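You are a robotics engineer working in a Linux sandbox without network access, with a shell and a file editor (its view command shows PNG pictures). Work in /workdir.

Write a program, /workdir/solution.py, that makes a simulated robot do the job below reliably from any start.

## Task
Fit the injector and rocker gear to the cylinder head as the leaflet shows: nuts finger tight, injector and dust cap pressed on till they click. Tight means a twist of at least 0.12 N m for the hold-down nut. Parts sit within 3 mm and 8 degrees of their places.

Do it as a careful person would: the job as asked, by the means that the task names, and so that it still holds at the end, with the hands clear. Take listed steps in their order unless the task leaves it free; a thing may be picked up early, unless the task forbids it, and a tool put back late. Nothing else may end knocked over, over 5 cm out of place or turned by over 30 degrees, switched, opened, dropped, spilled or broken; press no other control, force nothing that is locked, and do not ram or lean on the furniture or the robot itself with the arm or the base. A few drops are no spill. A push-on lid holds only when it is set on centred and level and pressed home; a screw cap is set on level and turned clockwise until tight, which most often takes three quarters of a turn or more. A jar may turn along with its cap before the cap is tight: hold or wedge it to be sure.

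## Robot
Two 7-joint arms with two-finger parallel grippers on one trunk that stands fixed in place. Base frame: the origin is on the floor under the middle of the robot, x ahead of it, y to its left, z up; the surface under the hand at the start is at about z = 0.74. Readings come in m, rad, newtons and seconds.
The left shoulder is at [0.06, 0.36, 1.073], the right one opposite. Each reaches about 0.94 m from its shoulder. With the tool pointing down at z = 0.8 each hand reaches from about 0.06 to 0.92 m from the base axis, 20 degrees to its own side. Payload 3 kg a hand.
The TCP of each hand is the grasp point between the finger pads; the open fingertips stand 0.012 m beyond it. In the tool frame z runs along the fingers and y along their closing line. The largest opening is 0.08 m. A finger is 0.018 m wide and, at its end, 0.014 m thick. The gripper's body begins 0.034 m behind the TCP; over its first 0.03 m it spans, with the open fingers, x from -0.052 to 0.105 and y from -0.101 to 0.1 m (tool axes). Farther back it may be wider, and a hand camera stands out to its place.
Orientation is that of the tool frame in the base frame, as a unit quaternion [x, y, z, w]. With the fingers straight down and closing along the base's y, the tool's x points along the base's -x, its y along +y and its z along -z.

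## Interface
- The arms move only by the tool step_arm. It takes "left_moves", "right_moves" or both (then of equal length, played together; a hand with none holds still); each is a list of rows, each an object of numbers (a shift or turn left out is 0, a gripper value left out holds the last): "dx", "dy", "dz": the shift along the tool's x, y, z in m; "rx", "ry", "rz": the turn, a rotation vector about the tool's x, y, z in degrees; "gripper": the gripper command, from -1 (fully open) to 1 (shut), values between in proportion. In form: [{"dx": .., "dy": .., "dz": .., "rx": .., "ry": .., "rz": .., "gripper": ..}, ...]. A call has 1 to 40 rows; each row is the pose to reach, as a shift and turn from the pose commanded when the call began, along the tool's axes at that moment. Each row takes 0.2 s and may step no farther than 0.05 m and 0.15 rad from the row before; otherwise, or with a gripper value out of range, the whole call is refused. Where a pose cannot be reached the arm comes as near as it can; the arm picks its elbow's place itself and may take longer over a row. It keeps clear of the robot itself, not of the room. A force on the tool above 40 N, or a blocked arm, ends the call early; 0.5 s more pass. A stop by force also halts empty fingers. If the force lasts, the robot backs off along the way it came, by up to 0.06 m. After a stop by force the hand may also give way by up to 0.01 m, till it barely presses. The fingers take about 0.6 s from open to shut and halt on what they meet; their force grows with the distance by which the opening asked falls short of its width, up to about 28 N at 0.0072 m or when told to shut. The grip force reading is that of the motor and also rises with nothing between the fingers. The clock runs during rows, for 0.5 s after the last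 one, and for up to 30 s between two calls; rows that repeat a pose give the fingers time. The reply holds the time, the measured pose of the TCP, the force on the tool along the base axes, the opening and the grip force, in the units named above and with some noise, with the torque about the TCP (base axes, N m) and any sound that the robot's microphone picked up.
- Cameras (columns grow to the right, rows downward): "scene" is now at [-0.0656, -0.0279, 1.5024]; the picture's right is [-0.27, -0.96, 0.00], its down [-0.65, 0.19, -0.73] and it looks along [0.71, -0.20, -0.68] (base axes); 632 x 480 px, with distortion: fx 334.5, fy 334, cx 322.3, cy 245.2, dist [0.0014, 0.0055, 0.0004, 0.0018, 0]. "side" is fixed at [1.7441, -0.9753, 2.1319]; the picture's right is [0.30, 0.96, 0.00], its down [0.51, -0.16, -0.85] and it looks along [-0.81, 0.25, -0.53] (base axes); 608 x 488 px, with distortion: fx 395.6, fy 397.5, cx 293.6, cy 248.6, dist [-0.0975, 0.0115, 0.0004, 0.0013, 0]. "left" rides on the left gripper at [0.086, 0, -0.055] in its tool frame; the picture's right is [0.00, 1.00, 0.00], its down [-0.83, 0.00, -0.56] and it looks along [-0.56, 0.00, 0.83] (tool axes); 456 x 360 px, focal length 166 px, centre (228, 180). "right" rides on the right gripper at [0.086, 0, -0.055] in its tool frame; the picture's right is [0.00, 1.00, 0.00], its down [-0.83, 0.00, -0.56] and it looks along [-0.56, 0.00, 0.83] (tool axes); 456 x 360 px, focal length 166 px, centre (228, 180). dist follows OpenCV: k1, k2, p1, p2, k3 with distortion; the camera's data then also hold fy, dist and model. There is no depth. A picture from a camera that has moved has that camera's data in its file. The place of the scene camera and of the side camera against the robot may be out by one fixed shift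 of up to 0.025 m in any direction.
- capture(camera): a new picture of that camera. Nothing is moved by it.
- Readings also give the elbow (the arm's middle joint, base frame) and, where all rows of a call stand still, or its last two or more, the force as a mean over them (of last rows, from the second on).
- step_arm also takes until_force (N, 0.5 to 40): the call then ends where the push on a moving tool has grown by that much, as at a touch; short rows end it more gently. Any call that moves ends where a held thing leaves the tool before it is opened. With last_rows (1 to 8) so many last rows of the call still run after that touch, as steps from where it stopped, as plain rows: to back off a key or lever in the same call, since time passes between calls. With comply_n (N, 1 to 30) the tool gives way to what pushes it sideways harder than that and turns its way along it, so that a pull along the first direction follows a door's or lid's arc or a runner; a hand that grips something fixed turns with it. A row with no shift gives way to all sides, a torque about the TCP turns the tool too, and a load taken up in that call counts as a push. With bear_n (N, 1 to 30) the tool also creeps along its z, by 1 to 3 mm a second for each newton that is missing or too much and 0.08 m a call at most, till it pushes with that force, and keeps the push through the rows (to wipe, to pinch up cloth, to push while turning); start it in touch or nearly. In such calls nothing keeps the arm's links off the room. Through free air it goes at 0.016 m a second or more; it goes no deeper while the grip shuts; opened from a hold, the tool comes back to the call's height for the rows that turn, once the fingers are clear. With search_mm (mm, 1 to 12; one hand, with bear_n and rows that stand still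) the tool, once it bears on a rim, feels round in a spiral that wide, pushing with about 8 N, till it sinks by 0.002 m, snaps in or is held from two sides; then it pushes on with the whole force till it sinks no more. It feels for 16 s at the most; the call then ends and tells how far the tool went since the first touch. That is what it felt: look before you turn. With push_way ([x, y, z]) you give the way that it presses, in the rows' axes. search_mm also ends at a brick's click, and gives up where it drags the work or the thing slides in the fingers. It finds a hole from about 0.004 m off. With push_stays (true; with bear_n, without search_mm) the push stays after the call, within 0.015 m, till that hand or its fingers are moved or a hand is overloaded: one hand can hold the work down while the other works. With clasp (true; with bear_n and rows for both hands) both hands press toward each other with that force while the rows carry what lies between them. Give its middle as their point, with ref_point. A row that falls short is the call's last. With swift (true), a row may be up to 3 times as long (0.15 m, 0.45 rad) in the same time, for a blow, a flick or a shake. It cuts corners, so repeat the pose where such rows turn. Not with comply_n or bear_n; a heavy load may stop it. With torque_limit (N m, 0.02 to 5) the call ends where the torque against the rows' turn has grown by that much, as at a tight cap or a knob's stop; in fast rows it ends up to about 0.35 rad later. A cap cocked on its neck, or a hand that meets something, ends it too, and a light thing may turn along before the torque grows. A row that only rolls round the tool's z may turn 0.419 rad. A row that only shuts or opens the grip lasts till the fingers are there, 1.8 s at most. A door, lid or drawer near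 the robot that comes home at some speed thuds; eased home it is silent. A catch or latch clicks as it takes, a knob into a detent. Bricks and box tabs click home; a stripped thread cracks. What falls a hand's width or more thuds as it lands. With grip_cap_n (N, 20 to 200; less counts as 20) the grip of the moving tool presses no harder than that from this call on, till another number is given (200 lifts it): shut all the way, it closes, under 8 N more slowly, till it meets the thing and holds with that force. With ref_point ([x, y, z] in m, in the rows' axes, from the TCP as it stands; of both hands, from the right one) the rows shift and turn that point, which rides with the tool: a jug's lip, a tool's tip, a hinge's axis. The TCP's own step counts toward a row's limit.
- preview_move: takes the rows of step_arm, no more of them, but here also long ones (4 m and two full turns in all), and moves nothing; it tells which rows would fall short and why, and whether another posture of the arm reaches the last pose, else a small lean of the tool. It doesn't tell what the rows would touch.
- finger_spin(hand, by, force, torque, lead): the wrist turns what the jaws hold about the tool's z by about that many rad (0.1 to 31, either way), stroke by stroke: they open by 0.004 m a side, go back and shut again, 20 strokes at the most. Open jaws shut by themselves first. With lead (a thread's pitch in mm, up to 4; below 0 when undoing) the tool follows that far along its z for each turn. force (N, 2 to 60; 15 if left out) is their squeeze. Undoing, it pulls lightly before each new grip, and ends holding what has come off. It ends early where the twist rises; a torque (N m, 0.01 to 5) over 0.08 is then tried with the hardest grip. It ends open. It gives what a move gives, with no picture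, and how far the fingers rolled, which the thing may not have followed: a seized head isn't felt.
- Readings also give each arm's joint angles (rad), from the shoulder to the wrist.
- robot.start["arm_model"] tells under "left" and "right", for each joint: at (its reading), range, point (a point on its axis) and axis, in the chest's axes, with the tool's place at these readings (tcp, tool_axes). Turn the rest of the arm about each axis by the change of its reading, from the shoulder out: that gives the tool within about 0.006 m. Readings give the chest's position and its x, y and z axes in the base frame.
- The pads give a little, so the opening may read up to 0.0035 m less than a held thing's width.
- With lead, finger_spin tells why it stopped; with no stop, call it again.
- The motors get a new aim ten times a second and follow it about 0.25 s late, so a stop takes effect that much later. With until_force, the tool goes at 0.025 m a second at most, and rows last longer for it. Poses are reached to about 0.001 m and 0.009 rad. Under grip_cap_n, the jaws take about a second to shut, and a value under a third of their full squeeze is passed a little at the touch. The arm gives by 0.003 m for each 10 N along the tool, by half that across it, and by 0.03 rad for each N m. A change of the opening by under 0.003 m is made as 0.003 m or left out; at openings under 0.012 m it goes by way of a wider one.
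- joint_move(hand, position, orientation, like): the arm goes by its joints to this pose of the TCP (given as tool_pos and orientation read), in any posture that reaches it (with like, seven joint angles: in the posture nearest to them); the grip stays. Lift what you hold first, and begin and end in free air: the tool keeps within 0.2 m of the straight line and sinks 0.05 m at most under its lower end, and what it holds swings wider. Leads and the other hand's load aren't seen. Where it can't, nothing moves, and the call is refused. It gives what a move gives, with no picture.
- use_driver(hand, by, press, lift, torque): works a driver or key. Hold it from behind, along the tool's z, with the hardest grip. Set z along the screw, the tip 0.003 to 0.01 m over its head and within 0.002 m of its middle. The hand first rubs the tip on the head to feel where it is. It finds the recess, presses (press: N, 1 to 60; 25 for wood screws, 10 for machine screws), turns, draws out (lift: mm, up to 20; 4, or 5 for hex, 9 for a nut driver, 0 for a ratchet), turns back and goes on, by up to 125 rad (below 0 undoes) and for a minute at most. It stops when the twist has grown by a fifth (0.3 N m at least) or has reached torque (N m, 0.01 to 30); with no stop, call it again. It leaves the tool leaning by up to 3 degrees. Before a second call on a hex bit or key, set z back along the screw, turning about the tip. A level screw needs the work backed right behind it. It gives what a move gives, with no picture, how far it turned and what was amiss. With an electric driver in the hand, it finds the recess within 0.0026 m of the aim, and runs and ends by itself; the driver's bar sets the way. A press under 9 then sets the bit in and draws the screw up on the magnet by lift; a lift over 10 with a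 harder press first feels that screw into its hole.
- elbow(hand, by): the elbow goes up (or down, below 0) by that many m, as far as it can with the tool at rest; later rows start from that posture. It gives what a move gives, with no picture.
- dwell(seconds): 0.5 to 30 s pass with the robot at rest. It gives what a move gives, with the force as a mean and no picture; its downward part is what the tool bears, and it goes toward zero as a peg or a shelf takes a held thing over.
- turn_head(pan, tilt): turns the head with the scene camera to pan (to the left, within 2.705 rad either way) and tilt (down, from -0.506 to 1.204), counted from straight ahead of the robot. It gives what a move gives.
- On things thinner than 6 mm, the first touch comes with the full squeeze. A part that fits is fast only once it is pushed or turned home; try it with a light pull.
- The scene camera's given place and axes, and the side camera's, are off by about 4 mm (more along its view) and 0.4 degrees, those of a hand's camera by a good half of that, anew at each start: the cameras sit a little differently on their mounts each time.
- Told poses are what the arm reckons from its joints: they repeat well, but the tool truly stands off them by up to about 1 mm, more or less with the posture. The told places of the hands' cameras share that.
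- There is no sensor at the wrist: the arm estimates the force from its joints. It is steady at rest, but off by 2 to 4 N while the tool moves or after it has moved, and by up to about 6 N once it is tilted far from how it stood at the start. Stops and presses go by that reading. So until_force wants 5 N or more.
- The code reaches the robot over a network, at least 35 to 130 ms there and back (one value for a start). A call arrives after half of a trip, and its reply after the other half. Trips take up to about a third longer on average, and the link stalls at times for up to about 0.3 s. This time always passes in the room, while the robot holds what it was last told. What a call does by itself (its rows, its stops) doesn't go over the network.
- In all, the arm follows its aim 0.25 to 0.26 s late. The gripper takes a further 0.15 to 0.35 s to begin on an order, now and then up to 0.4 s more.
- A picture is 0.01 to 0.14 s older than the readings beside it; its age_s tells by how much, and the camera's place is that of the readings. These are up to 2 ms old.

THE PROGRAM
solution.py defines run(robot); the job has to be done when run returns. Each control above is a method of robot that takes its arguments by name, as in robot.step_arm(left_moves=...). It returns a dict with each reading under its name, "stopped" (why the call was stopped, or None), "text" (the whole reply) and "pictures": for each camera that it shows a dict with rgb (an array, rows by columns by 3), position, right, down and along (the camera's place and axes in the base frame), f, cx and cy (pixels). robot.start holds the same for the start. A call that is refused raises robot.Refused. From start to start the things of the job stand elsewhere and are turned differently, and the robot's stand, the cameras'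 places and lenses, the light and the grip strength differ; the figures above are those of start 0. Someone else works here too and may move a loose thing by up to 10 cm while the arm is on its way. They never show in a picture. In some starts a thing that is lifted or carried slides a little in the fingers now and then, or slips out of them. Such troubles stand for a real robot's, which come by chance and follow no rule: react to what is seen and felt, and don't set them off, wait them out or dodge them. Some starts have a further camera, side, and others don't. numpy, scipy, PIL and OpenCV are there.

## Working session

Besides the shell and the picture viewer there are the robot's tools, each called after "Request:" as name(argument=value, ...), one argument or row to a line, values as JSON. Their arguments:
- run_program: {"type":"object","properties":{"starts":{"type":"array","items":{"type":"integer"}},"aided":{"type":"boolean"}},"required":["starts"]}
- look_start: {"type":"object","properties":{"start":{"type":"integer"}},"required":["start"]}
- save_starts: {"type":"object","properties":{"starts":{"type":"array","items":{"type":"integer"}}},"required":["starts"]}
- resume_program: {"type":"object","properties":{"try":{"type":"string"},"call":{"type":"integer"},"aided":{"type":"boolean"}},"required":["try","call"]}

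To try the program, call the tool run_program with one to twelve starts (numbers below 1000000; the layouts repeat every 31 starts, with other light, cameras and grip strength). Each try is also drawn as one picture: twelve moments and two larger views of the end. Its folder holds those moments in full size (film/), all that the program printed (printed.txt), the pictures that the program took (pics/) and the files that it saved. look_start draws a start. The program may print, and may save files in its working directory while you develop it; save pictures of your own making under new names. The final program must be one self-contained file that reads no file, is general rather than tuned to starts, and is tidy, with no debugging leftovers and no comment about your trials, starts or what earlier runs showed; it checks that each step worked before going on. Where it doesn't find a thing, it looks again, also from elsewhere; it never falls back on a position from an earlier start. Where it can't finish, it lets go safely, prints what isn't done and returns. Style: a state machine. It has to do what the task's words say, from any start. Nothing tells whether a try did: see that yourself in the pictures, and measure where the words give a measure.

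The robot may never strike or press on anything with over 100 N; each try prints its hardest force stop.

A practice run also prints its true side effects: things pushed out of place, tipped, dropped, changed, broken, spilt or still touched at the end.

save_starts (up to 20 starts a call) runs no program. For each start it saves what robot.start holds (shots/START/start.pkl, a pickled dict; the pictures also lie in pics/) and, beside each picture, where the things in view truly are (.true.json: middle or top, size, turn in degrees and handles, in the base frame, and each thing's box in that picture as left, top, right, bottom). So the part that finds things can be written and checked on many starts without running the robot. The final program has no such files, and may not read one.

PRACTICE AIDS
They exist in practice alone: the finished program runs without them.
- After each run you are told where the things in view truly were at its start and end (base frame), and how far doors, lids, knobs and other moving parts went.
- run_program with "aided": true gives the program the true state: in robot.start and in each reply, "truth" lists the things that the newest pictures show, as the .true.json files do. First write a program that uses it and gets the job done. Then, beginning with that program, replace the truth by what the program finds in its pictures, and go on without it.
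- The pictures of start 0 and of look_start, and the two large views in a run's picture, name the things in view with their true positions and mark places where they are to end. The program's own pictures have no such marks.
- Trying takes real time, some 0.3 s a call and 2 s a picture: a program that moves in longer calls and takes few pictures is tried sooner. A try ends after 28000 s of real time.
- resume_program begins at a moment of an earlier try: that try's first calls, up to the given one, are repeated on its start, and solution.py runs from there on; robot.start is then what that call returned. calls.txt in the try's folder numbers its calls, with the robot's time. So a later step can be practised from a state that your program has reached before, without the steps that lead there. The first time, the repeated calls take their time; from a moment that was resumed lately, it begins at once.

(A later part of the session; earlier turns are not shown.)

```bash
cd /workdir && grep -B12 -A6 -m1 "the fo" runs/035_start319/all.txt | cut -c1-330; echo; grep -A75 -m1 "== choose \[dust cap\]" runs/035_start324/log.txt | grep -v -e dwell -e see_head | cut -c1-210
```

```text
  check cert 1.02 right True off [ 0.1 -0.1  0.6][  0.1  -0.3 -14.9] nut v[57] sup 0.70 moved [ 0.1 -0.1  0.6][  0.1  -0.3 -14.9] at [ 573.8 -109.7  894. ] lean 0 
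== choose [left bridge] #240 t=589 cpu=91 mb=234 pic 58
== inspect [left bridge] #240 t=589 cpu=98 mb=238 pic 58 plan right cost 3.5 pitch 0 x 0 depth 3.2 open 80 seat True lean 0
    #241 t=599.3 r n=11 last=[83.9, 63.5, 110.5, -0.0, -0.0, 62.7, -1.0] pos=[ 513.1 -196.1  830.2] F=[-0.3, 1.0, 1.5] w=80.1 q=[0.764, 0.295, -0.38, 2.452, 0.267, 0.426, -0.354]
    #244 t=601.9 r n=4 last=[50.0, 0.0, 50.0, -0.0, -0.0, -0.0, -1.0] pos=[ 469.4 -220.   779.8] F=[-0.6, 0.8, 0.0] w=80.1 q=[0.672, 0.354, -0.264, 2.576, 0.398, 0.237, -0.475]
  follow d=0.5 bridge v[58, 59] sup 0.68 moved [-0.  0. -0.][ 0. -0. -0.] at [ 469.8 -220.3  740. ] lean 0 
== pick [left bridge] #246 t=603 cpu=98 mb=238 pic 60
    #247 t=603.9 r n=1 last=[-0.4, -0.3, 0.1, 0.0, -0.0, -0.0, 0] pos=[ 470.5 -220.1  780. ] F=[-0.6, 1.1, -0.1] w=80.1 q=[0.672, 0.356, -0.265, 2.574, 0.398, 0.241, -0.475]
    #248 t=604.6 r n=1 last=[0.4, 0.1, -0.1, -0.0, 0.1, 0.0, 0] pos=[ 469.6 -219.8  779.8] F=[-0.3, 1.3, -0.4] w=80.1 q=[0.674, 0.354, -0.264, 2.576, 0.398, 0.237, -0.473]
    #249 t=605.4 r n=1 last=[0.0, -0.3, -0.2, -0.0, 0.1, 0.0, 0] pos=[ 469.6 -219.9  779.8] F=[-0.4, 1.2, -0.6] w=80.1 q=[0.672, 0.354, -0.265, 2.576, 0.398, 0.239, -0.473]
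  #250 t=607 step_a r n=5 {'until_force': 12} pos=[ 469.6 -220.6  756.1] F=[1.0, 2.7, 1.6] w=80.1 g=0.0  
  #251 t=609 step_a r n=1  pos=[ 469.5 -220.7  756. ] F=[1.3, 2.5, 1.4] w=67.5 g=39.2  
  #252 t=610 step_a r n=3  pos=[ 469.1 -221.3  764. ] F=[0.9, 0.3, 0.9] w=67.5 g=0.1  stopped in row 3 (right hand): the force on the tool passed its limit at 40 N (the readings are from after the stop); the commanded pose is now the measured one
  EXC Setback('the right arm did not get there (stopped in row 3 (right hand): the force on the tool passed its limit at 40 N (the readings are from after the stop); the commanded pose is now the measured one)')
== recover [left bridge] #252 t=610 cpu=98 mb=238 pic 60
  #253 t=611 step_a r n=1  pos=[ 469.  -221.3  764. ] F=[0.8, -0.2, 0.4] w=75.9 g=0.0  
    #254 t=611.8 r n=3 last=[-0.1, 0.0, -33.1, -0.0, -0.0, 0.0, 0] pos=[ 469.  -221.4  797.2] F=[0.6, -0.1, -1.1] w=75.9 q=[0.705, 0.297, -0.311, 2.597, 0.34, 0.274, -0.429]
== find_again [left bridge] #254 t=612 cpu=98 mb=238 pic 60
    #255 t=614.4 r n=7 last=[8.8, -5.2, -2.4, 0.0, 0.2, -30.8, -1.0] pos=[ 464.4 -230.3  799.3] F=[1.1, 1.4, -0.9] w=80.1 q=[0.571, 0.267, -0.215, 2.625, 0.215, 0.26, -0.895]

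== choose [dust cap] #585 t=1423 cpu=247 mb=256 pic 125
== inspect [dust cap] #585 t=1423 cpu=253 mb=256 pic 125 plan right cost 15.4 pitch -56 x 0 depth -1.0 open 30 seat False lean 34
  follow d=0.3 dust cap v[125, 126] sup 0.57 moved [-0.1  0.1  0.5][-0.   0.   0.2] at [ 686.4 -180.8  749.1] lean 90 
== pick [dust cap] #592 t=1439 cpu=254 mb=256 pic 127
  #595 t=1443 step_a r n=6 {'until_force': 12} pos=[ 685.7 -165.6  760. ] F=[-1.2, -0.1, -1.6] w=29.3 g=0.1  
  #596 t=1444 step_a r n=1  pos=[ 685.6 -165.6  760. ] F=[-1.1, -0.1, -1.4] w=16.1 g=36.9  
  see_held dust cap v[127] sup 0.30 SLID change [2.8 0.1 0.2][-0.1  2.7 -0. ] 
== set_down [dust cap] #599 t=1446 cpu=254 mb=256 pic 128
  see_held dust cap v[128] sup 0.51 SLID change [ 0.6 -0.4 -1. ][-0.2 -0.1 -0.2] 
  #605 t=1457 step_a r n=3 {'until_force': 9} pos=[ 605.7 -751.1  766.2] F=[1.4, 0.4, -3.2] w=16.1 g=36.8  
  #606 t=1458 step_a r n=1  pos=[ 605.6 -751.1  766.2] F=[1.5, 0.6, -3.1] w=26.1 g=0.0  
== find_again [dust cap] #607 t=1459 cpu=254 mb=256 pic 129
  recognise dust cap v[129, 130] sup 0.66 moved [ 0.1  0.1 -0.4][ 0.2 -0.5  5.1] at [ 599.  -751.8  754.1] lean 179 
== choose [dust cap] #613 t=1468 cpu=256 mb=256 pic 131
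== inspect [dust cap] #613 t=1468 cpu=259 mb=256 pic 131 plan right cost 29.0 pitch 155 x 0 depth -1.0 open 30 seat False lean 25
  follow d=0.2 dust cap v[131, 132] sup 0.56 moved [-0.3  0.1 -0.5][ 0.1 -0.4  1.3] at [ 599.2 -751.7  754. ] lean 180 
== pick [dust cap] #619 t=1480 cpu=259 mb=256 pic 133
  #622 t=1484 step_a r n=5 {'until_force': 12} pos=[ 593.6 -749.   757.9] F=[-2.0, 1.6, -2.0] w=29.8 g=0.0  
  #623 t=1484 step_a r n=1  pos=[ 593.6 -749.   758. ] F=[-2.0, 1.5, -2.0] w=16.5 g=37.0  
  see_held dust cap v[133] sup 0.56  change [-0.3  0.   0.1][ 0.   1.8 -0. ] 
== set_down [dust cap] #626 t=1487 cpu=259 mb=256 pic 134
  #627 t=1490 step_a r n=19  pos=[ 468.2 -774.9  780.1] F=[-0.7, 0.9, 0.6] w=0.0 g=28.6  stopped in row 12 (right hand): the held thing left the tool; the commanded pose is now the measured one
  EXC Setback('the right arm did not get there (stopped in row 12 (right hand): the held thing left the tool; the commanded pose is now the measured one)')
== recover [dust cap] #627 t=1490 cpu=259 mb=256 pic 134
  #628 t=1491 step_a r n=1  pos=[ 468.2 -774.9  780.2] F=[-1.0, 0.5, 1.3] w=26.0 g=0.1  
== find_again [dust cap] #629 t=1493 cpu=259 mb=256 pic 134
  recognise dust cap v[134, 135] sup 0.65 moved [-0.  0. -0.][-0.  -0.  -0.8] at [ 456.8 -805.8  740. ] lean 0 
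== choose [dust cap] #635 t=1500 cpu=261 mb=256 pic 136
== inspect [dust cap] #635 t=1500 cpu=262 mb=256 pic 136 plan right cost 0.3 pitch 0 x 0 depth 3.2 open 30 seat True lean 0
  follow d=0.1 dust cap v[136, 137] sup 0.53 moved [-0.  -0.  -0.1][-0.  -0.   0.3] at [ 457.  -805.7  739.9] lean 0 
== pick [dust cap] #641 t=1508 cpu=262 mb=256 pic 138
  #644 t=1512 step_a r n=5 {'until_force': 12} pos=[ 456.7 -806.   756.3] F=[-0.5, -0.2, -2.3] w=29.0 g=0.1  
  #645 t=1513 step_a r n=1  pos=[ 456.7 -806.   756.3] F=[-0.3, -0.3, -2.3] w=16.3 g=37.0  
  see_held dust cap v[138] sup 0.52 SLID change [-0.2  0.  -1. ][-0.6  9.6 -6.9] 
== align [dust cap] #648 t=1515 cpu=262 mb=256 pic 139
  see_held dust cap v[139] sup 0.46  change [ 0.  -0.1 -0.1][ 0.  -0.3 -0. ] 
  see_held dust cap v[140] sup 0.52  change [0.1 0.1 0.1][ 0.  -0.1  0. ] 
== insert [dust cap] #659 t=1527 cpu=263 mb=256 pic 141 held [-0.1  0.3 17.3][  10.5 -170.5   -1. ]
  #660 t=1529 step_a r n=4 {'until_force': 9} pos=[ 639.1 -313.1  954. ] F=[-0.6, 0.7, 0.1] w=16.3 g=37.3 h=11.7 stopped in row 3 (right hand): touch
  #661 t=1530 step_a r n=3 {'until_force': 9} pos=[ 639.4 -313.3  953.9] F=[0.0, -0.5, -1.9] w=16.3 g=37.0 h=11.6 stopped in row 3 (right hand): touch
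  #662 t=1547 step_a r n=3 {'bear_n': 10, 'search_mm': 3} pos=[ 641.7 -311.5  952.9] F=[-3.1, 3.9, 6.1] w=16.3 g=37.1 h=10.6 the right tool went since the first touch: [0.0027, 0.0018, -0.0005]
  #663 t=1548 step_a r n=3 {'until_force': 9} pos=[ 642.2 -313.2  953.3] F=[-0.3, 0.8, 1.0] w=16.3 g=37.1 h=11.0 stopped in row 3 (right hand): touch
  #664 t=1550 step_a r n=3 {'until_force': 9} pos=[ 642.3 -313.3  953.3] F=[-0.9, 0.9, 1.7] w=16.3 g=37.3 h=11.0 stopped in row 3 (right hand): touch
  #665 t=1567 step_a r n=3 {'bear_n': 10, 'search_mm': 5} pos=[ 645.2 -307.9  953. ] F=[-4.5, 0.3, 4.5] w=16.3 g=36.9 h=10.7 the right tool went since the first touch: [0.0032, 0.0052, 0.0001]
  #666 t=1568 step_a r n=3 {'until_force': 9} pos=[ 645.5 -308.7  952.7] F=[-0.4, 0.3, 0.7] w=16.3 g=37.3 h=10.4 stopped in row 3 (right hand): touch
  #667 t=1569 step_a r n=3 {'until_force': 9} pos=[ 645.7 -308.5  952.8] F=[-1.5, 1.0, 0.3] w=16.3 g=37.3 h=10.5 stopped in row 3 (right hand): touch
  EXC Setback('the dust cap does not go on')
== recover [dust cap] #667 t=1569 cpu=263 mb=256 pic 141
== align [dust cap] #667 t=1569 cpu=263 mb=256 pic 141
  see_held dust cap v[141] sup 0.62 SLID change [-1.  -0.2 -0.3][-0.5  4.8 -0.2] 
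  see_held dust cap v[142] sup 0.53  change [ 0.  -0.1  0.1][ 0.  -0.1 -0. ] 
== insert [dust cap] #677 t=1577 cpu=263 mb=256 pic 143 held [ 0.9  0.1 17.4][  10.5 -165.7   -1.3]
  #678 t=1579 step_a r n=4 {'until_force': 9} pos=[ 638.3 -313.3  952.9] F=[-0.3, 1.1, -1.1] w=16.3 g=37.0 h=10.8 stopped in row 4 (right hand): touch
  #679 t=1580 step_a r n=3 {'until_force': 9} pos=[ 637.8 -313.5  952.9] F=[-0.6, -0.4, -0.7] w=16.3 g=36.6 h=10.8 stopped in row 3 (right hand): touch
  #680 t=1597 step_a r n=3 {'bear_n': 10, 'search_mm': 3} pos=[ 637.8 -316.8  952.4] F=[2.5, 3.3, 7.6] w=16.3 g=36.9 h=10.3 the right tool went since the first touch: [0.0002, -0.0034, -0.0002]
  #681 t=1598 step_a r n=3 {'until_force': 9} pos=[ 637.8 -317.5  952.6] F=[-0.2, 1.0, 1.5] w=16.3 g=37.3 h=10.5 stopped in row 3 (right hand): touch
  #682 t=1599 step_a r n=3 {'until_force': 9} pos=[ 637.9 -317.6  952.6] F=[-1.0, 0.2, 1.4] w=16.3 g=36.9 h=10.5 stopped in row 3 (right hand): touch
  #683 t=1616 step_a r n=3 {'bear_n': 10, 'search_mm': 5} pos=[ 640.3 -312.   952.7] F=[-3.3, 0.0, 5.3] w=16.4 g=37.3 h=10.6 the right tool went since the first touch: [0.0025, 0.0058, 0.0002]
  #684 t=1618 step_a r n=3 {'until_force': 9} pos=[ 640.8 -312.4  952.5] F=[2.6, -0.5, 0.1] w=16.3 g=37.1 h=10.4 stopped in row 3 (right hand): touch
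  #685 t=1619 step_a r n=3 {'until_force': 9} pos=[ 641.  -312.3  952.5] F=[0.1, 0.7, -0.3] w=16.4 g=37.1 h=10.4 stopped in row 3 (right hand): touch
  EXC Setback('the dust cap does not go on')
== recover [dust cap] #685 t=1619 cpu=263 mb=256 pic 143
== align [dust cap] #685 t=1619 cpu=263 mb=256 pic 143
  see_held dust cap v[143] sup 0.51  change [-0.1 -0.1  0. ][-0.1  0.5 -0. ] 
  see_held dust cap v[144] sup 0.52  change [ 0.  -0.1  0.1][-0.   0.1 -0. ] 
== insert [dust cap] #693 t=1625 cpu=264 mb=256 pic 145 held [ 0.9 -0.  17.3][  10.5 -165.1   -1.4]
  #694 t=1626 step_a r n=4 {'until_force': 9} pos=[ 637.2 -313.2  952.7] F=[0.8, 2.5, -1.4] w=16.4 g=36.7 h=10.7 stopped in row 3 (right hand): touch
  #695 t=1627 step_a r n=3 {'until_force': 9} pos=[ 637.7 -313.3  952.7] F=[0.0, 2.3, -1.6] w=16.4 g=36.6 h=10.7 stopped in row 3 (right hand): touch
  #696 t=1644 step_a r n=3 {'bear_n': 10, 'search_mm': 3} pos=[ 638.8 -317.   952.3] F=[1.5, 3.4, 5.9] w=16.4 g=36.9 h=10.3 the right tool went since the first touch: [0.0006, -0.0035, -0.0002]
  #697 t=1646 step_a r n=3 {'until_force': 9} pos=[ 638.  -317.2  952.3] F=[2.3, 1.3, 2.1] w=16.4 g=37.1 h=10.3 stopped in row 3 (right hand): touch
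```

```bash
cd /workdir && cat dev/t_held.py | head -40; cat dev/show_fit.py | head -30; grep -A22 -m1 "#253 t=611" runs/035_start319/log.txt | cut -c1-200
```

```text
# replays see_held on logged episodes; usage: t_held.py part/of variant-file
exec(open('/workdir/dev/hand_map.py').read())
import re,types
TN={'injector':'new injector','clamp':'injector clamp','nut':'hold-down nut','bridge':'valve bridge','pedestal':'rocker pedestal','long rocker':'long rocker arm','short rocker':'short rocker arm','dust cap':'dust cap'}
def episodes(run):
    L=open(f'/workdir/runs/{run}/log.txt').read().split('\n'); F=pickle.load(open(f'/workdir/runs/{run}/fits.pkl','rb')); ep=None
    for l in L:
        m=re.match(r'== inspect .*#(\d+) .*pitch (\S+) x (\S+) depth (\S+) open .* seat (\w+)',l)
        if m: ep=dict(call=int(m[1]),x=float(m[3]),depth=float(m[4])*MM,views=[],run=run) if m[5]=='True' else None
        if ep is None: continue
        m=re.match(r'  see_held (.*?) v\[(\d+)\] sup \S+ (SLID)? change \[(.*?)\]\[(.*?)\]',l)
        if m:
            k=int(m[2]); f=[x for x in F if x[0]==m[1] and x[1]==[k]][0]
            if not ep['views']:
                ep['kind']=K[m[1]]; ep['held']=inverse(f[3][0][0])@f[2]@inverse(pose(np.array(m[4].split(),float)*MM,np.array(m[5].split(),float)*DEG))
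            ep['views'].append((k,f[3][0]))
        if l.startswith('== insert'):
            if ep['views']: yield ep
            ep=None
        if l.startswith(('== push_out','== recover')): ep=None
if __name__=='__main__':
    part,of=map(int,sys.argv[1].split('/')); out=[]
    V={}; exec(open(sys.argv[2]).read())
    runs=[r.split('/')[-2] for r in sorted(glob.glob('/workdir/runs/0*/fits.pkl')) if int(r.split('/')[-2][:3]) in (22,23,24,25,26,29,30,31,32)]
    for run in runs[part::of]:
        for ep in episodes(run):
            b,arms=state(run,ep['call']); views=[]
            for k,(tool,mount) in ep['views']:
                d=pickle.load(open(f'/workdir/runs/{run}/snap_{k:03d}.pkl','rb')); a=arms[d['cam']=='right']
                v=View(pic(d),d[d['cam']+'_width'],mount,0.65); v.tool=tool; views.append(v)
            T=[t for t in d.get('truth',[]) if t['name']==TN[ep['kind'].name]]
            if not T: continue
            kind=ep['kind']; w=d[d['cam']+'_width']; pinch=min((p for p in kind.pinches if p.firm),key=lambda p:abs(p.width-w))
            res={}
            for name,fn in V.items():
                j=Job.__new__(Job); j.check_grip=lambda:None; j.held=ep['held'].copy()
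                j.plan=types.SimpleNamespace(part=Part(kind,np.eye(4)),arm=types.SimpleNamespace(head=a.head,opening=w),origin=views[0].tool@ep['held'],gripped=ep['held'],grip=types.SimpleNamespace(depth=ep['depth'],width=pinch.width,pinch=pinch))
                for v in views: fn(j,v)
                c=carry(views[-1].tool@j.held,kind.shape.middle); t=min(T,key=lambda t:np.linalg.norm(c-t['centre'])); res[name]=(c-t['centre'])*1000
            out.append((run,ep['views'][0][0],kind.name,res))
# usage: show_fit.py run snap... : the snapshots with the logged fits drawn in
exec(open('/workdir/dev/hand_map.py').read())
run=sys.argv[1]; F=pickle.load(open(f'/workdir/runs/{run}/fits.pkl','rb')); ims=[]
size=int(os.environ.get('SIZE',300)); pad=int(os.environ.get('PAD',25))
for k in map(int,sys.argv[2:]):
    d=pickle.load(open(f'/workdir/runs/{run}/snap_{k:03d}.pkl','rb'))
    fits=[f for f in F if k in f[1] and f[0]!='head']
    if not fits: ims.append(label(cv2.resize(pic(d)['rgb'][::-1,::-1],None,fx=size/456,fy=size/456).copy(),f'{k}')); continue
    name,nums,frame,cams=fits[-1]; tool,mount=cams[nums.index(k)]
    v=View(pic(d),d[d['cam']+'_width'],mount,0.65); v.tool=tool
    ims.append(label(overlay(v,[(K[name].shape,frame)],size=size,pad=pad),f'{k} {d["tag"]}'))
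sheet(ims,int(os.environ.get('COLS',4)))
  #253 t=611 step_a r n=1  pos=[ 469.  -221.3  764. ] F=[0.8, -0.2, 0.4] w=75.9 g=0.0  
== find_again [left bridge] #254 t=612 cpu=98 mb=238 pic 60
  recognise bridge v[60, 61] sup 0.62 moved [1.7 1.  0.3][ 0. -0. -0.] at [ 468.9 -220.6  740.3] lean 0 
== choose [left bridge] #260 t=618 cpu=106 mb=238 pic 62
== inspect [left bridge] #260 t=618 cpu=122 mb=238 pic 62 plan right cost 3.8 pitch -4 x -20 depth 3.2 open 41 seat True lean 4
  follow d=0.2 bridge v[62, 63] sup 0.61 moved [1.6 0.9 0.1][0.  0.  0.4] at [ 468.8 -220.7  740.1] lean 0 
== pick [left bridge] #266 t=648 cpu=123 mb=238 pic 64
  #270 t=652 step_a r n=6 {'until_force': 12} pos=[ 479.1 -238.5  756.4] F=[0.3, 1.0, 2.0] w=40.9 g=0.1  
  #271 t=653 step_a r n=1  pos=[ 479.1 -238.5  756.1] F=[0.6, 0.8, 1.7] w=14.7 g=39.0  
  see_held bridge v[64] sup 0.46  change [ 0.2 -0.2  0.4][ 0.   0.5 -0.1] 
== align [left bridge] #274 t=655 cpu=123 mb=238 pic 65
  see_held bridge v[65] sup 0.52  change [0.2 0.  0.6][ 0. -1. -0.] 
  see_head head v[65] sup 0.60 moved [-0.1 -0.1  0.3][-0.  0. -0.] at [ 639.7 -109.8  739.6] lean 0 
  see_held bridge v[66] sup 0.49  change [ 0.1 -0.   0.1][0.  0.2 0.2] 
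  see_head head v[66] sup 0.58 moved [ 0.  -0.2  0.1][-0.  0. -0.] at [ 639.8 -109.9  739.5] lean 0 
== insert [left bridge] #284 t=666 cpu=123 mb=238 pic 67 held [-19.8   0.4  16.7][  -0.5 -176.4    0.1]
  #285 t=667 step_a r n=3 {'until_force': 9} pos=[607.  -75.6 909. ] F=[-0.8, 1.0, 6.2] w=14.7 g=39.3 h=1.2 
== release [left bridge] #285 t=667 cpu=123 mb=238 pic 67
  #286 t=669 step_a r n=1  pos=[606.9 -75.6 908.9] F=[-0.8, 1.3, 1.3] w=20.6 g=0.1  
== check [left bridge] #288 t=671 cpu=123 mb=238 pic 67
  see_head head v[67] sup 0.63 moved [-0.1 -0.3  0.5][-0. -0. -0.] at [ 639.7 -110.   739.8] lean 0 
  check cert 0.92 right True off [ 0.2 -0.   0.6][-0.  -0.1 -0.6] bridge v[67] sup 0.65 moved [ 0.2 -0.   0.6][-0.  -0.1 -0.6] at [627.9 -75.8 893.4] lean 0 
  see_head head v[67, 68, 69] sup 0.65 moved [ 0.1 -0.   0.1][-0.1  0.   0. ] at [ 639.8 -109.8  739.4] lean 0 
```

```bash
cd /workdir && SIZE=400 PAD=120 COLS=3 python3 dev/show_fit.py 035_start319 58 59 60 && cp view/a.png view/b.png && SIZE=300 PAD=15 COLS=4 python3 dev/show_fit.py 035_start324 138 139 140 141 142 143 145 146; grep -A3 "^== inspect \[left bridge\] #240" runs/035_start319/log.txt | head -3; grep -i -A8 "side eff" runs/035_start319/printed.txt | head
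```

```text
== inspect [left bridge] #240 t=589 cpu=98 mb=238 pic 58 plan right cost 3.5 pitch 0 x 0 depth 3.2 open 80 seat True lean 0
  follow d=0.5 bridge v[58, 59] sup 0.68 moved [-0.  0. -0.][ 0. -0. -0.] at [ 469.8 -220.3  740. ] lean 0 
== pick [left bridge] #246 t=603 cpu=98 mb=238 pic 60
```

View /workdir/view/b.png

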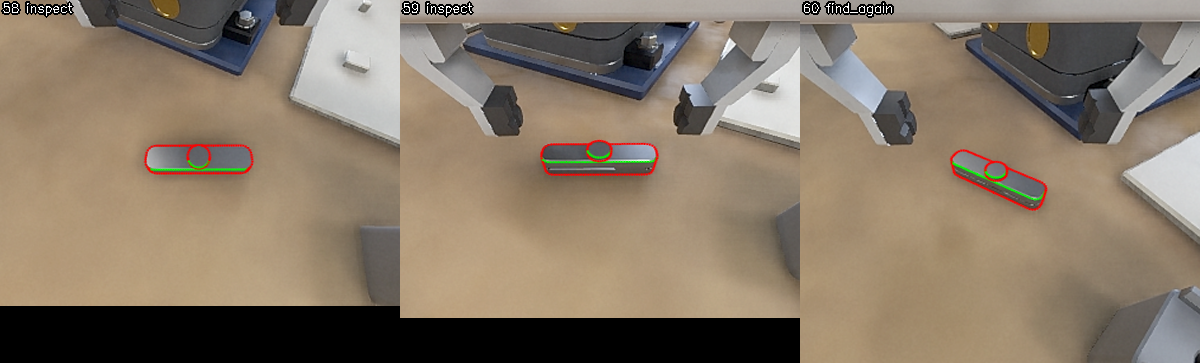

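View /workdir/view/a.png

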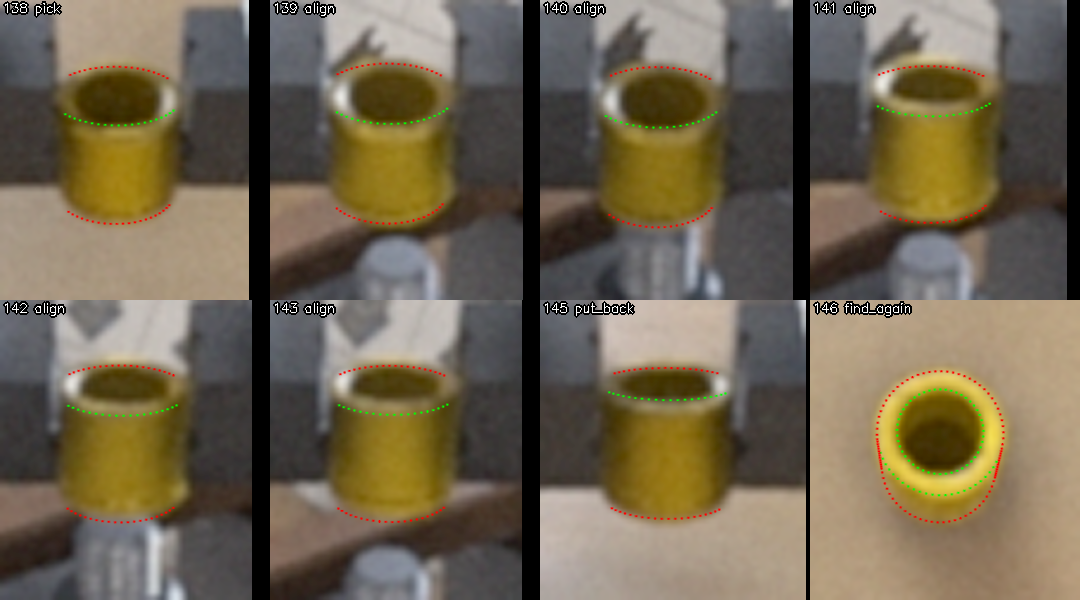

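```bash
cd /workdir && SIZE=260 PAD=15 COLS=4 python3 dev/show_fit.py 035_start324 134 135 136 137 129 130 146 147; cat src/37_locate.py; grep -A14 -m1 "== put_back" runs/035_start324/log.txt | cut -c1-170
```

```text
LOOSE = (4 * MM, 4 * MM, 3 * MM, 0.15, 0.15, 0.2)
LEANING = (4 * MM, 4 * MM, 1 * MM, 0.02, 0.02, 0.2)
LEVEL = (4 * MM, 4 * MM, 0.4 * MM, 0.002, 0.002, 0.2)
JOGS = [np.r_[x, y, 0, 0, 0, 0.04 * (-1) ** k] for k, (x, y) in enumerate(circle(3.5 * MM, corners=6))]
JOLTS = [np.r_[0, 0, 0, x, y, 0] for x, y in circle(0.15, corners=6)] + [2 * jog for jog in JOGS]
FLOORS = (TABLE, TABLE + BOARD)
LOOKALIKES = ((INJECTOR,), (PEDESTAL,), (CLAMP,), (LONG_ROCKER, SHORT_ROCKER), (BRIDGE,), (NUT, CAP))


def lookalikes(kind):
    return next(kinds for kinds in LOOKALIKES if kind in kinds)


def nearby(bodies, point, radius):
    return [(shape, frame) for shape, frame in bodies if shape.distance(carry(inverse(frame), [point]))[0] < radius]


def screens(bodies):
    """The bodies as they hide or mimic loose parts, which may lie on the boards."""
    return [(MARKS.get(shape, shape), frame) for shape, frame in bodies]


def yellow_outline(view, point):
    """The convex outline of the yellow patch that lies nearest to the point in a picture."""
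    pixel = view.project(point)
    radius = int(28 * MM * view.focal / np.linalg.norm(view.camera[:3, 3] - point))
    corner = np.round(pixel).astype(int) - radius
    if not view.shows(point[None])[0]:
        return None
    patch = cv2.getRectSubPix(view.smooth, (2 * radius + 1,) * 2, (corner + radius).astype(float))
    tint = np.log((patch[..., 1] + 12) / (patch[..., 2] + 12))
    ground = np.percentile(np.r_[tint[0], tint[-1], tint[:, 0], tint[:, -1]], 75)
    contrast = np.percentile(tint, 97) - ground
    yellow = (tint > ground + max(0.35 * contrast, 0.12)).astype(np.uint8)
    outlines = [cv2.convexHull(contour)[:, 0] + corner
                for contour in cv2.findContours(yellow, cv2.RETR_EXTERNAL, cv2.CHAIN_APPROX_NONE)[0]]
    outlines = [outline.astype(np.float32) for outline in outlines]
    return min((outline for outline in outlines if cv2.contourArea(outline) > (0.35 * radius) ** 2),
               key=lambda outline: np.linalg.norm(centroid(outline) - pixel), default=None)


def centroid(outline):
    moments = cv2.moments(outline)
    return np.array([moments["m10"], moments["m01"]]) / moments["m00"]


def crossing(lines, height, firmly):
    """The point nearest to the lines of sight, held to about that height."""
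    firmness = np.diag([1e-6, 1e-6, firmly]) + sum(np.eye(3) - np.outer(ray, ray) for _, ray in lines)
    return np.linalg.solve(firmness, firmly * height * UP + sum(eye - ray * (ray @ eye) for eye, ray in lines))


def settled(kind, frame, relief, margin=0):
    """The pose in which a part comes to rest if it is let down from the given one."""
    centre = carry(frame, kind.centre)
    points = carry(frame, kind.skin) - centre
    clearances = points[:, 2] - relief.heights(points + centre, margin)
    rest = linprog((1, 0, 0), -np.c_[np.ones(len(points)), points[:, :2]], clearances,
                   bounds=((None, None), (-0.25, 0.25), (-0.25, 0.25))).x
    return pose((*centre[:2], rest[0]), (rest[2], -rest[1], 0)) @ shift(*-centre) @ frame


class Scene:
    """Close views of a place, with what is known to stand about it."""

    def __init__(self, views, point, bodies):
        self.views, self.point, self.bodies, self.screens = views, point, nearby(bodies, point, 0.15), screens(bodies)
        self.ground = Relief([body for body in self.bodies if body[0] in (HEAD, LEAFLET, *BOARDS)], guarded=False)

    def fit(self, kind, frame, spread, reaches):
        return Fit(kind.shape, frame, self.views, spread, reaches, self.bodies)

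    def credit(self, kind, fit):
        """The merit of a fit; less if it floats over the ground or sinks into it, none if it is buried."""
        skin = carry(fit.frame, kind.skin)
        floating, sinking = self.ground.headroom(skin, 3), -self.ground.headroom(skin, -3)
        fault = max(floating, sinking, 1 * MM) - 1 * MM
        return min(fit.merit, fit.merit * (sinking < 15 * MM) / (1 + (fault / (3 * MM)) ** 2))

    def at_rest(self, kind, free):
        """The credit and the fit of the part as it would settle, unless the free fit is clearly better."""
        options = [(0.8 * self.credit(kind, free), free)]
        for aside, margin in ((0, 0), (0, -3), (-2 * MM, 0), (2 * MM, 0))[:2 if kind.is_small else 4]:
            frame = settled(kind, free.frame @ shift(y=aside), self.ground, margin)
            rest = self.fit(kind, frame, LEVEL if lean_of(frame) < 0.01 else LEANING, (2.5, 2, 1.5))
            options.append((self.credit(kind, rest), rest))
        return max(options, key=lambda option: option[0])

    def follow(self, part):
        """The fit of a part that is thought to lie as it did."""
        kind, reaches = part.kind, (part.kind.reaches[0] + 2, *part.kind.reaches, 1.5)
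        if part.in_tube:
            return self.fit(kind, part.frame, (3 * MM, 3 * MM, 1.5 * MM, 0.02, 0.02, 1e-4), reaches)
        spread = LEVEL if lean_of(part.frame) < 0.01 else LEANING
        return self.at_rest(kind, self.fit(kind, part.frame, spread, reaches))[1]

    def recognise(self, kinds, fallen, hunches=()):
        """Which of the kinds lies here, and the fit that tells how. Fallen gives the odds of a fall."""
        guesses = (self.small_guesses if kinds[0].is_small else self.large_guesses)(kinds, fallen)
        fits = [(odds, kind, self.fit(kind, frame, spread, kind.reaches))
                for kind, frame, spread, odds in (*guesses, *hunches) if odds]
        rough, best = [], (0, None, None)
        for odds, kind, fit in sorted(fits, key=lambda option: -option[0] * self.credit(*option[1:])):
            if not any(same is kind and is_near(other.frame, fit.frame, 0.7 * MM, 0.03) for _, same, other in rough):
                rough.append((odds, kind, fit))
        standing = [option for option in rough[4:] if lean_of(option[2].frame) < 0.3]
        for odds, kind, fit in rough[:4] + standing[:2]:
            credit, fit = self.at_rest(kind, self.jogged(kind, fit, bool(fallen) and not kind.is_small))
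            if credit * odds > best[0]:
                best = (credit * odds, kind, fit)
        return best[1:]

    def jogged(self, kind, fit, tumbled):
        """The best of a fit and of others that start a little off it, since it may hang on the wrong edges."""
        for _ in range(1 + 3 * tumbled):
            last, middle = fit, pose(carry(fit.frame, kind.shape.middle))
            fits = [self.fit(kind, nudged(middle, jog) @ inverse(middle) @ fit.frame, fit.spread, reaches)
                    for jogs, reaches in ((JOGS, (3, 2)), (JOLTS * tumbled, (7, 4, 2))) for jog in jogs]
            fit = max(fit, *fits, key=functools.partial(self.credit, kind))
            if fit.merit < last.merit + 5:
                break
        return fit

    def small_guesses(self, kinds, fallen):
        """The ways in which a nut or a cap may stand, lie or lean on an edge."""
        outlines = [(view, yellow_outline(view, self.point)) for view in self.views]
        lines = [(view.camera[:3, 3], view.rays(centroid(outline))[0])
                 for view, outline in outlines if outline is not None]
        if not lines:
            return
        middle, headings = crossing(lines, self.point[2], 0.02), range(0, 360, 30)
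        at_edge = np.ptp(self.ground.heights(middle + np.c_[circle(10 * MM), np.zeros(32)])) > 3 * MM
        for kind in kinds:
            leans = [(0, 0, 1.0), (180, 0, fallen / 1.2)] + [(33, heading, float(at_edge)) for heading in headings]
            leans += [(103 if kind is NUT else 90, heading, fallen) for heading in headings]
            for (lean, heading, odds), turn in itertools.product(leans, (0, 20, 40) if kind is NUT else (0,)):
                attitude = spin(z=heading * DEG) @ spin(x=lean * DEG) @ spin(z=turn * DEG) @ shift(*-kind.shape.middle)
                height = middle[2] - self.ground.headroom(middle + carry(attitude, kind.skin) * (0.7, 0.7, 1), 0)
                spread = (*LEANING[:3], *LOOSE[3:]) if lean % 180 else LEVEL
                yield kind, pose(crossing(lines, height, 100)) @ attitude, spread, odds

    def large_guesses(self, kinds, fallen):
        """The ways in which one of the larger parts may lie, by the outlines that show."""
        atlas = Atlas(self.views, self.screens, self.point[:2], (0.05, 0.05), 0.085, 1.5 * MM)
        for rank, attitude in enumerate(kinds[0].attitudes[:None if fallen else 1]):
            frames = [frame for kind in kinds for frame in atlas.outlines(
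                kind.shape, kind.headings(attitude, 6 * DEG), 2 if rank else 3, attitude, FLOORS)]
            for kind, frame in itertools.product(kinds, frames):
                middle = pose(carry(frame, kind.shape.middle))
                starts = [frame] + [middle @ spin(z=np.pi) @ inverse(middle) @ frame] * (attitude is not UPRIGHT)
                for start in starts + [settled(kind, start, self.ground) for start in starts]:
                    yield kind, start, LOOSE, fallen if rank else 1.0


def calibrated_head(head, views):
    """Fits the mount of the camera that took the views, together with the head's pose."""
    mount, results = views[0].mount, []
    for offset in np.vstack([np.zeros(3), 4 * MM * np.eye(3), -4 * MM * np.eye(3)]):
        mount[:] = shift(*offset) @ CAMERA_MOUNT
        fit = Fit(HEAD, head, views, (5 * MM, 5 * MM, 0.5 * MM, 0.001, 0.001, 0.03),
                  (10, 8, 6, 4, 3, 2, 1.5, 1.5), mount_spread=(3 * MM,) * 3 + (0.005,) * 3)
        results.append((fit.support, fit.frame, mount.copy()))
    support, head, mount[:] = max(results, key=lambda result: result[0])
    return head, support
== put_back [dust cap] #701 t=1666 cpu=264 mb=256 pic 145
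  see_held dust cap v[145] sup 0.68 SLID change [-1.  -0.2  0.8][-0.8  6.7 -0. ] 
  #705 t=1673 step_a r n=4 {'until_force': 9} pos=[ 453.6 -806.6  755.7] F=[1.2, 3.3, -0.6] w=16.3 g=36.9  
  #706 t=1674 step_a r n=1  pos=[ 453.5 -806.6  755.7] F=[1.1, 2.8, -3.2] w=25.4 g=0.1  
== find_again [dust cap] #707 t=1676 cpu=264 mb=256 pic 146
  recognise dust cap v[146, 147] sup 0.60 moved [ 0.1 -0.  -0.3][ 0.  -0.2 -3.7] at [ 457.2 -807.1  754.2] lean 180 
== choose [dust cap] #713 t=1682 cpu=265 mb=256 pic 148
== inspect [dust cap] #713 t=1682 cpu=268 mb=256 pic 148 plan right cost 29.0 pitch 155 x 0 depth -1.0 open 30 seat False lean 25
  follow d=0.7 dust cap v[148, 149] sup 0.61 moved [ 0.   0.  -0.8][-0.2 -0.4 -3.9] at [ 457.7 -806.9  753.7] lean 180 
== pick [dust cap] #719 t=1691 cpu=268 mb=256 pic 150
  #723 t=1696 step_a r n=5 {'until_force': 12} pos=[ 452.2 -808.   757.6] F=[0.3, 0.8, -3.0] w=29.3 g=0.0  
  #724 t=1697 step_a r n=1  pos=[ 452.2 -808.1  757.7] F=[0.2, 0.6, -3.0] w=16.3 g=37.3  
  see_held dust cap v[150] sup 0.51  change [-0.1  0.1 -0.1][-0.   0.7  0. ] 
== set_down [dust cap] #727 t=1699 cpu=268 mb=256 pic 151
  see_held dust cap v[151] sup 0.59  change [-0.2  0.  -0.2][-0.1  1.1  0. ] 
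```

View /workdir/view/a.png

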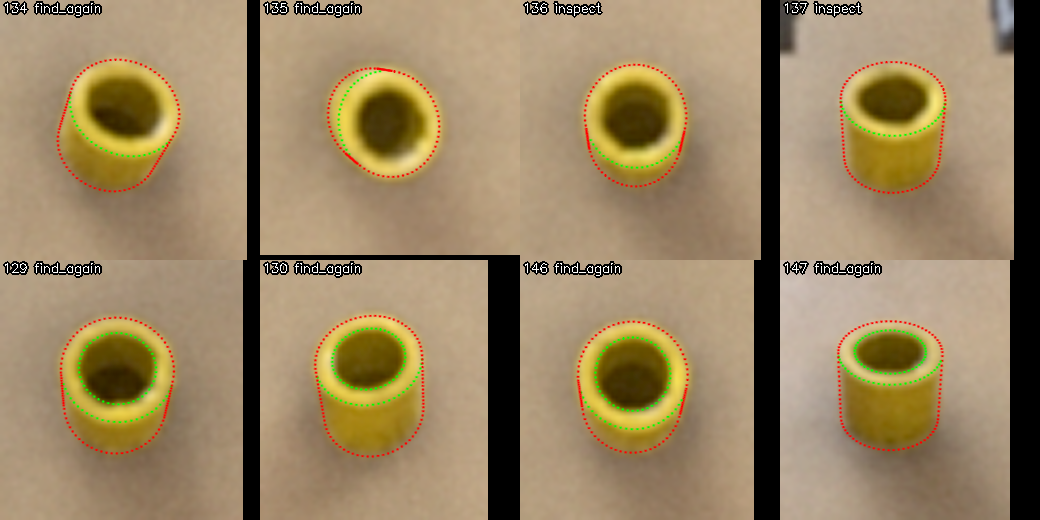

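```bash
cd /workdir && cat src/30_vision.py; cat /tmp/mc.txt
```

```text
# ---------------------------------------------------------------- pictures and edge fitting

CAMERA_PITCH = 34.18 * DEG
CAMERA_MOUNT = pose((0.0857, 0, -0.0547), np.array([
    [0, -np.cos(CAMERA_PITCH), -np.sin(CAMERA_PITCH)],
    [1, 0, 0],
    [0, -np.sin(CAMERA_PITCH), np.cos(CAMERA_PITCH)]]))
LAST_FREE_ROW = 306


def finger_solids(opening):
    """The two fingers in the tool frame."""
    solids = []
    for side in (1, -1):
        inner = opening / MM / 2
        for outline in ([(0, -6.5), (15, -6.5), (13, 12), (0, 12)],
                        [(6, -6), (15, -42), (28, -42), (28, -26), (15, 0)]):
            outline = np.array(outline, float) + (inner, 0)
            solids.append(Solid((outline * (side, 1))[::side], -9.5, 9.5, ALONG_X))
    return solids


def hidden(tool, points, skin, bodies):
    """Which of the points lie behind one of the bodies, for the camera on a tool in that pose."""
    eye = (tool @ CAMERA_MOUNT)[:3, 3]
    return sum((shape.hides(carry(inverse(frame), eye), carry(inverse(frame), points), skin)
                for shape, frame in bodies), np.zeros(len(points))) > 0


class View:
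    """One picture of a hand camera, with the tool's pose. Clarity is the support that it gives to a true fit."""

    def __init__(self, picture, opening, mount, clarity):
        axes = Rotation.from_matrix(np.array([picture[k] for k in ("right", "down", "along")]).T)
        self.tool = pose(picture["position"], axes.as_matrix()) @ inverse(CAMERA_MOUNT)
        self.mount, self.clarity = mount, clarity
        self.rgb = np.asarray(picture["rgb"], np.uint8)
        self.smooth = cv2.GaussianBlur(self.rgb.astype(np.float32), (0, 0), 0.6)
        self.focal = picture["f"]
        self.centre = np.array([picture["cx"], picture["cy"]]) - 0.5
        self.fingers = finger_solids(opening)

    @property
    def camera(self):
        return self.tool @ self.mount

    def pixels(self, points):
        """Where points, given in the camera's frame, fall in the picture."""
        return points[..., :2] / np.maximum(points[..., 2:], 1e-3) * self.focal + self.centre

    def project(self, points):
        return self.pixels(carry(inverse(self.camera), points))

    def rays(self, pixels):
        flat = (np.atleast_2d(pixels) - self.centre) / self.focal
        return unit(np.c_[flat, np.ones(len(flat))] @ self.camera[:3, :3].T)

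    def sample(self, pixels):
        return cv2.remap(self.smooth, pixels.astype(np.float32), None, cv2.INTER_LINEAR, None, cv2.BORDER_REPLICATE)

    def free_pixels(self, bodies=()):
        """Marks the pixels that show neither the hand nor one of the bodies."""
        free = np.zeros(self.rgb.shape[:2], np.uint8)
        free[1:LAST_FREE_ROW, 1:-1] = 1
        corners = [carry(self.tool, finger.corners) for finger in self.fingers]
        corners += [carry(frame, solid.corners) for shape, frame in bodies for solid in shape.solids]
        for points in corners:
            local = carry(inverse(self.camera), points)
            if local[:, 2].max() > 0.02:
                outline = np.clip(self.pixels(local), -20000, 20000).round().astype(np.int32)
                cv2.fillConvexPoly(free, cv2.convexHull(outline), 0)
        return cv2.erode(free, np.ones((5, 5)))

    def shows(self, points, others=(), skin=1.0 * MM):
        """Which points are in the picture, behind neither the fingers nor the other bodies."""
        local = carry(inverse(self.camera), points)
        pixels = self.pixels(local)
        free = ((local[:, 2] > 0.02) & (pixels > 4).all(1)
                & (pixels < (self.rgb.shape[1] - 5, LAST_FREE_ROW)).all(1))
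        in_tool = carry(inverse(self.tool), points)
        for finger in self.fingers:
            free[free] = ~finger.hides(self.mount[:3, 3], in_tool[free], skin)
        for shape, frame in others:
            back = inverse(frame)
            free[free] = ~shape.hides(carry(back, self.camera[:3, 3]), carry(back, points[free]), skin / 2)
        return free


class Edges:
    """The model's visible edge points in one view, each matched to a step in the picture."""

    def __init__(self, view, shape, frame, reach, others=()):
        shown, outline = shape.seen_from(carry(inverse(frame), view.camera[:3, 3]))
        free = view.shows(carry(frame, shape.points[shown]), others)
        self.view, self.index, self.outline = view, shown[free], outline[free]
        self.points = shape.points[self.index]
        self.count = len(self.index)
        if not self.count:
            return
        to_camera = inverse(view.camera) @ frame
        self.at = view.pixels(carry(to_camera, self.points))
        run = view.pixels(carry(to_camera, self.points + 1e-4 * shape.tangents[self.index])) - self.at
        self.size = np.minimum(np.linalg.norm(run, axis=1) * shape.lengths[self.index] / 1e-4, 3.0)
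        self.normal = unit(run)[:, ::-1] * (1, -1)
        self.search(unit(run), reach)

    def search(self, tangent, reach):
        offsets = np.arange(-reach - 1.5, reach + 1.6, 0.5)
        line = self.at[:, None] + offsets[:, None] * self.normal[:, None]
        profile = sum(self.view.sample(line + k * tangent[:, None]) for k in (-0.8, 0, 0.8)) / 3
        level = (profile[:, 2:] + profile[:, :-2]).mean(2) / 2
        steps = np.linalg.norm(profile[:, 2:] - profile[:, :-2], axis=2) / np.sqrt((level + 30) / 130)
        middle, offsets = steps[:, 1:-1], offsets[2:-2]
        peaks = (middle >= steps[:, :-2]) & (middle > steps[:, 2:])
        merit = np.where(peaks, middle / (middle + 25), 0) * np.exp(-0.5 * (offsets / (0.7 * reach)) ** 2)
        best, rows = merit.argmax(1), np.arange(self.count)
        before, peak, after = (steps[rows, best + k] for k in range(3))
        self.offset = offsets[best] + 0.25 * (after - before) / np.maximum(2 * peak - before - after, 1e-6)
        self.strength = np.where(peaks[rows, best], peak ** 2 / (peak ** 2 + 12.0 ** 2), 0)
        self.offset = np.where(self.strength > 0, self.offset, 0)
        self.found = self.at + self.offset[:, None] * self.normal

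    def misses(self, to_camera):
        return ((self.view.pixels(carry(to_camera, self.points)) - self.found) * self.normal).sum(1)

    def slopes(self, to_camera, pivot):
        """How the misses grow as the body moves in a frame that is given in the camera's."""
        points = carry(to_camera, self.points)
        depthwise = -(self.normal * points[:, :2]).sum(1) / points[:, 2]
        push = np.c_[self.normal, depthwise] * (self.view.focal / points[:, 2:]) @ pivot[:3, :3]
        return np.c_[push, np.cross(carry(inverse(pivot), points), push)]

    def weights(self, misses, scale):
        return self.size * self.strength / (1 + (misses / scale) ** 2) ** 2


class Fit:
    """Moves a shape until its edges lie on those in the pictures.

    The spread tells how far it may shift and turn in the pivot's axes. With mount_spread, the
    mount of the camera that took the views is fitted as well."""

    def __init__(self, shape, frame, views, spread, reaches, others=(), pivot=None, mount_spread=None):
        self.shape, self.views, self.others = shape, views, tuple(others)
        self.pivot = pose(carry(frame, shape.middle)) if pivot is None else pivot
        self.start, self.motion = inverse(self.pivot) @ frame, np.eye(4)
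        self.spread = np.r_[spread, () if mount_spread is None else mount_spread]
        for reach in reaches:
            self.matches = self.match(reach)
            for _ in range(3):
                self.improve(max(0.7, reach / 2.5))

    @property
    def frame(self):
        return self.pivot @ self.motion @ self.start

    def match(self, reach):
        matches = [Edges(view, self.shape, self.frame, reach, self.others) for view in self.views]
        return [edges for edges in matches if edges.count]

    def improve(self, scale):
        with_mount = len(self.spread) > 6
        state = np.r_[self.motion[:3, 3], turn_of(self.motion)]
        if with_mount:
            mount = self.views[0].mount
            state = np.r_[state, mount[:3, 3] - CAMERA_MOUNT[:3, 3], turn_of(mount @ inverse(CAMERA_MOUNT))]
        firmness, pull = np.diag(self.spread ** -2.0), state / self.spread ** 2
        for edges in self.matches:
            back = inverse(edges.view.camera)
            to_camera = back @ self.frame
            misses = edges.misses(to_camera)
            slopes = edges.slopes(to_camera, back @ self.pivot @ pose(self.motion[:3, 3]))
            if with_mount:
                slopes = np.c_[slopes, -edges.slopes(to_camera, pose(turn=mount[:3, :3].T))]
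            weights = 0.5 * edges.weights(misses, scale)
            firmness += slopes.T @ (slopes * weights[:, None])
            pull += slopes.T @ (weights * misses)
        step = -np.linalg.solve(firmness, pull)
        self.motion = nudged(self.motion, step[:6])
        if with_mount:
            mount[:] = nudged(mount, step[6:])

    def tallies(self):
        """The edges that should show and those that do, view by view, as the moments of their normals."""
        tallies = []
        for edges in self.match(1.5):
            size = edges.size * np.where(edges.outline, 1.0, 0.7)
            shown = size * edges.strength * np.exp(-(edges.offset / 0.9) ** 2)
            tallies.append([edges.normal.T * weights @ edges.normal for weights in (size, shown)])
        return np.array(tallies).reshape(-1, 2, 2, 2).swapaxes(0, 1)

    @property
    def lengths(self):
        return np.trace(self.tallies, axis1=2, axis2=3)

    @property
    def support(self):
        expected, found = self.lengths.sum(1)
        return found / (expected + 10)

    @property
    def certainty(self):
        """About 1 for a true fit. It asks for edges in all directions, so that a few long lines will not do."""
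        expected, found = self.tallies
        shares = np.sqrt(np.abs(np.linalg.det(found)) / np.linalg.det(expected + 2.5 * np.eye(2)))
        return shares @ self.lengths[0] / max(self.lengths[0].sum(), 1) / self.views[0].clarity

    @property
    def merit(self):
        """The length of the edges that show, less a share of all those that should."""
        return self.lengths.sum(1) @ (-0.4 * self.views[0].clarity, 1)
```

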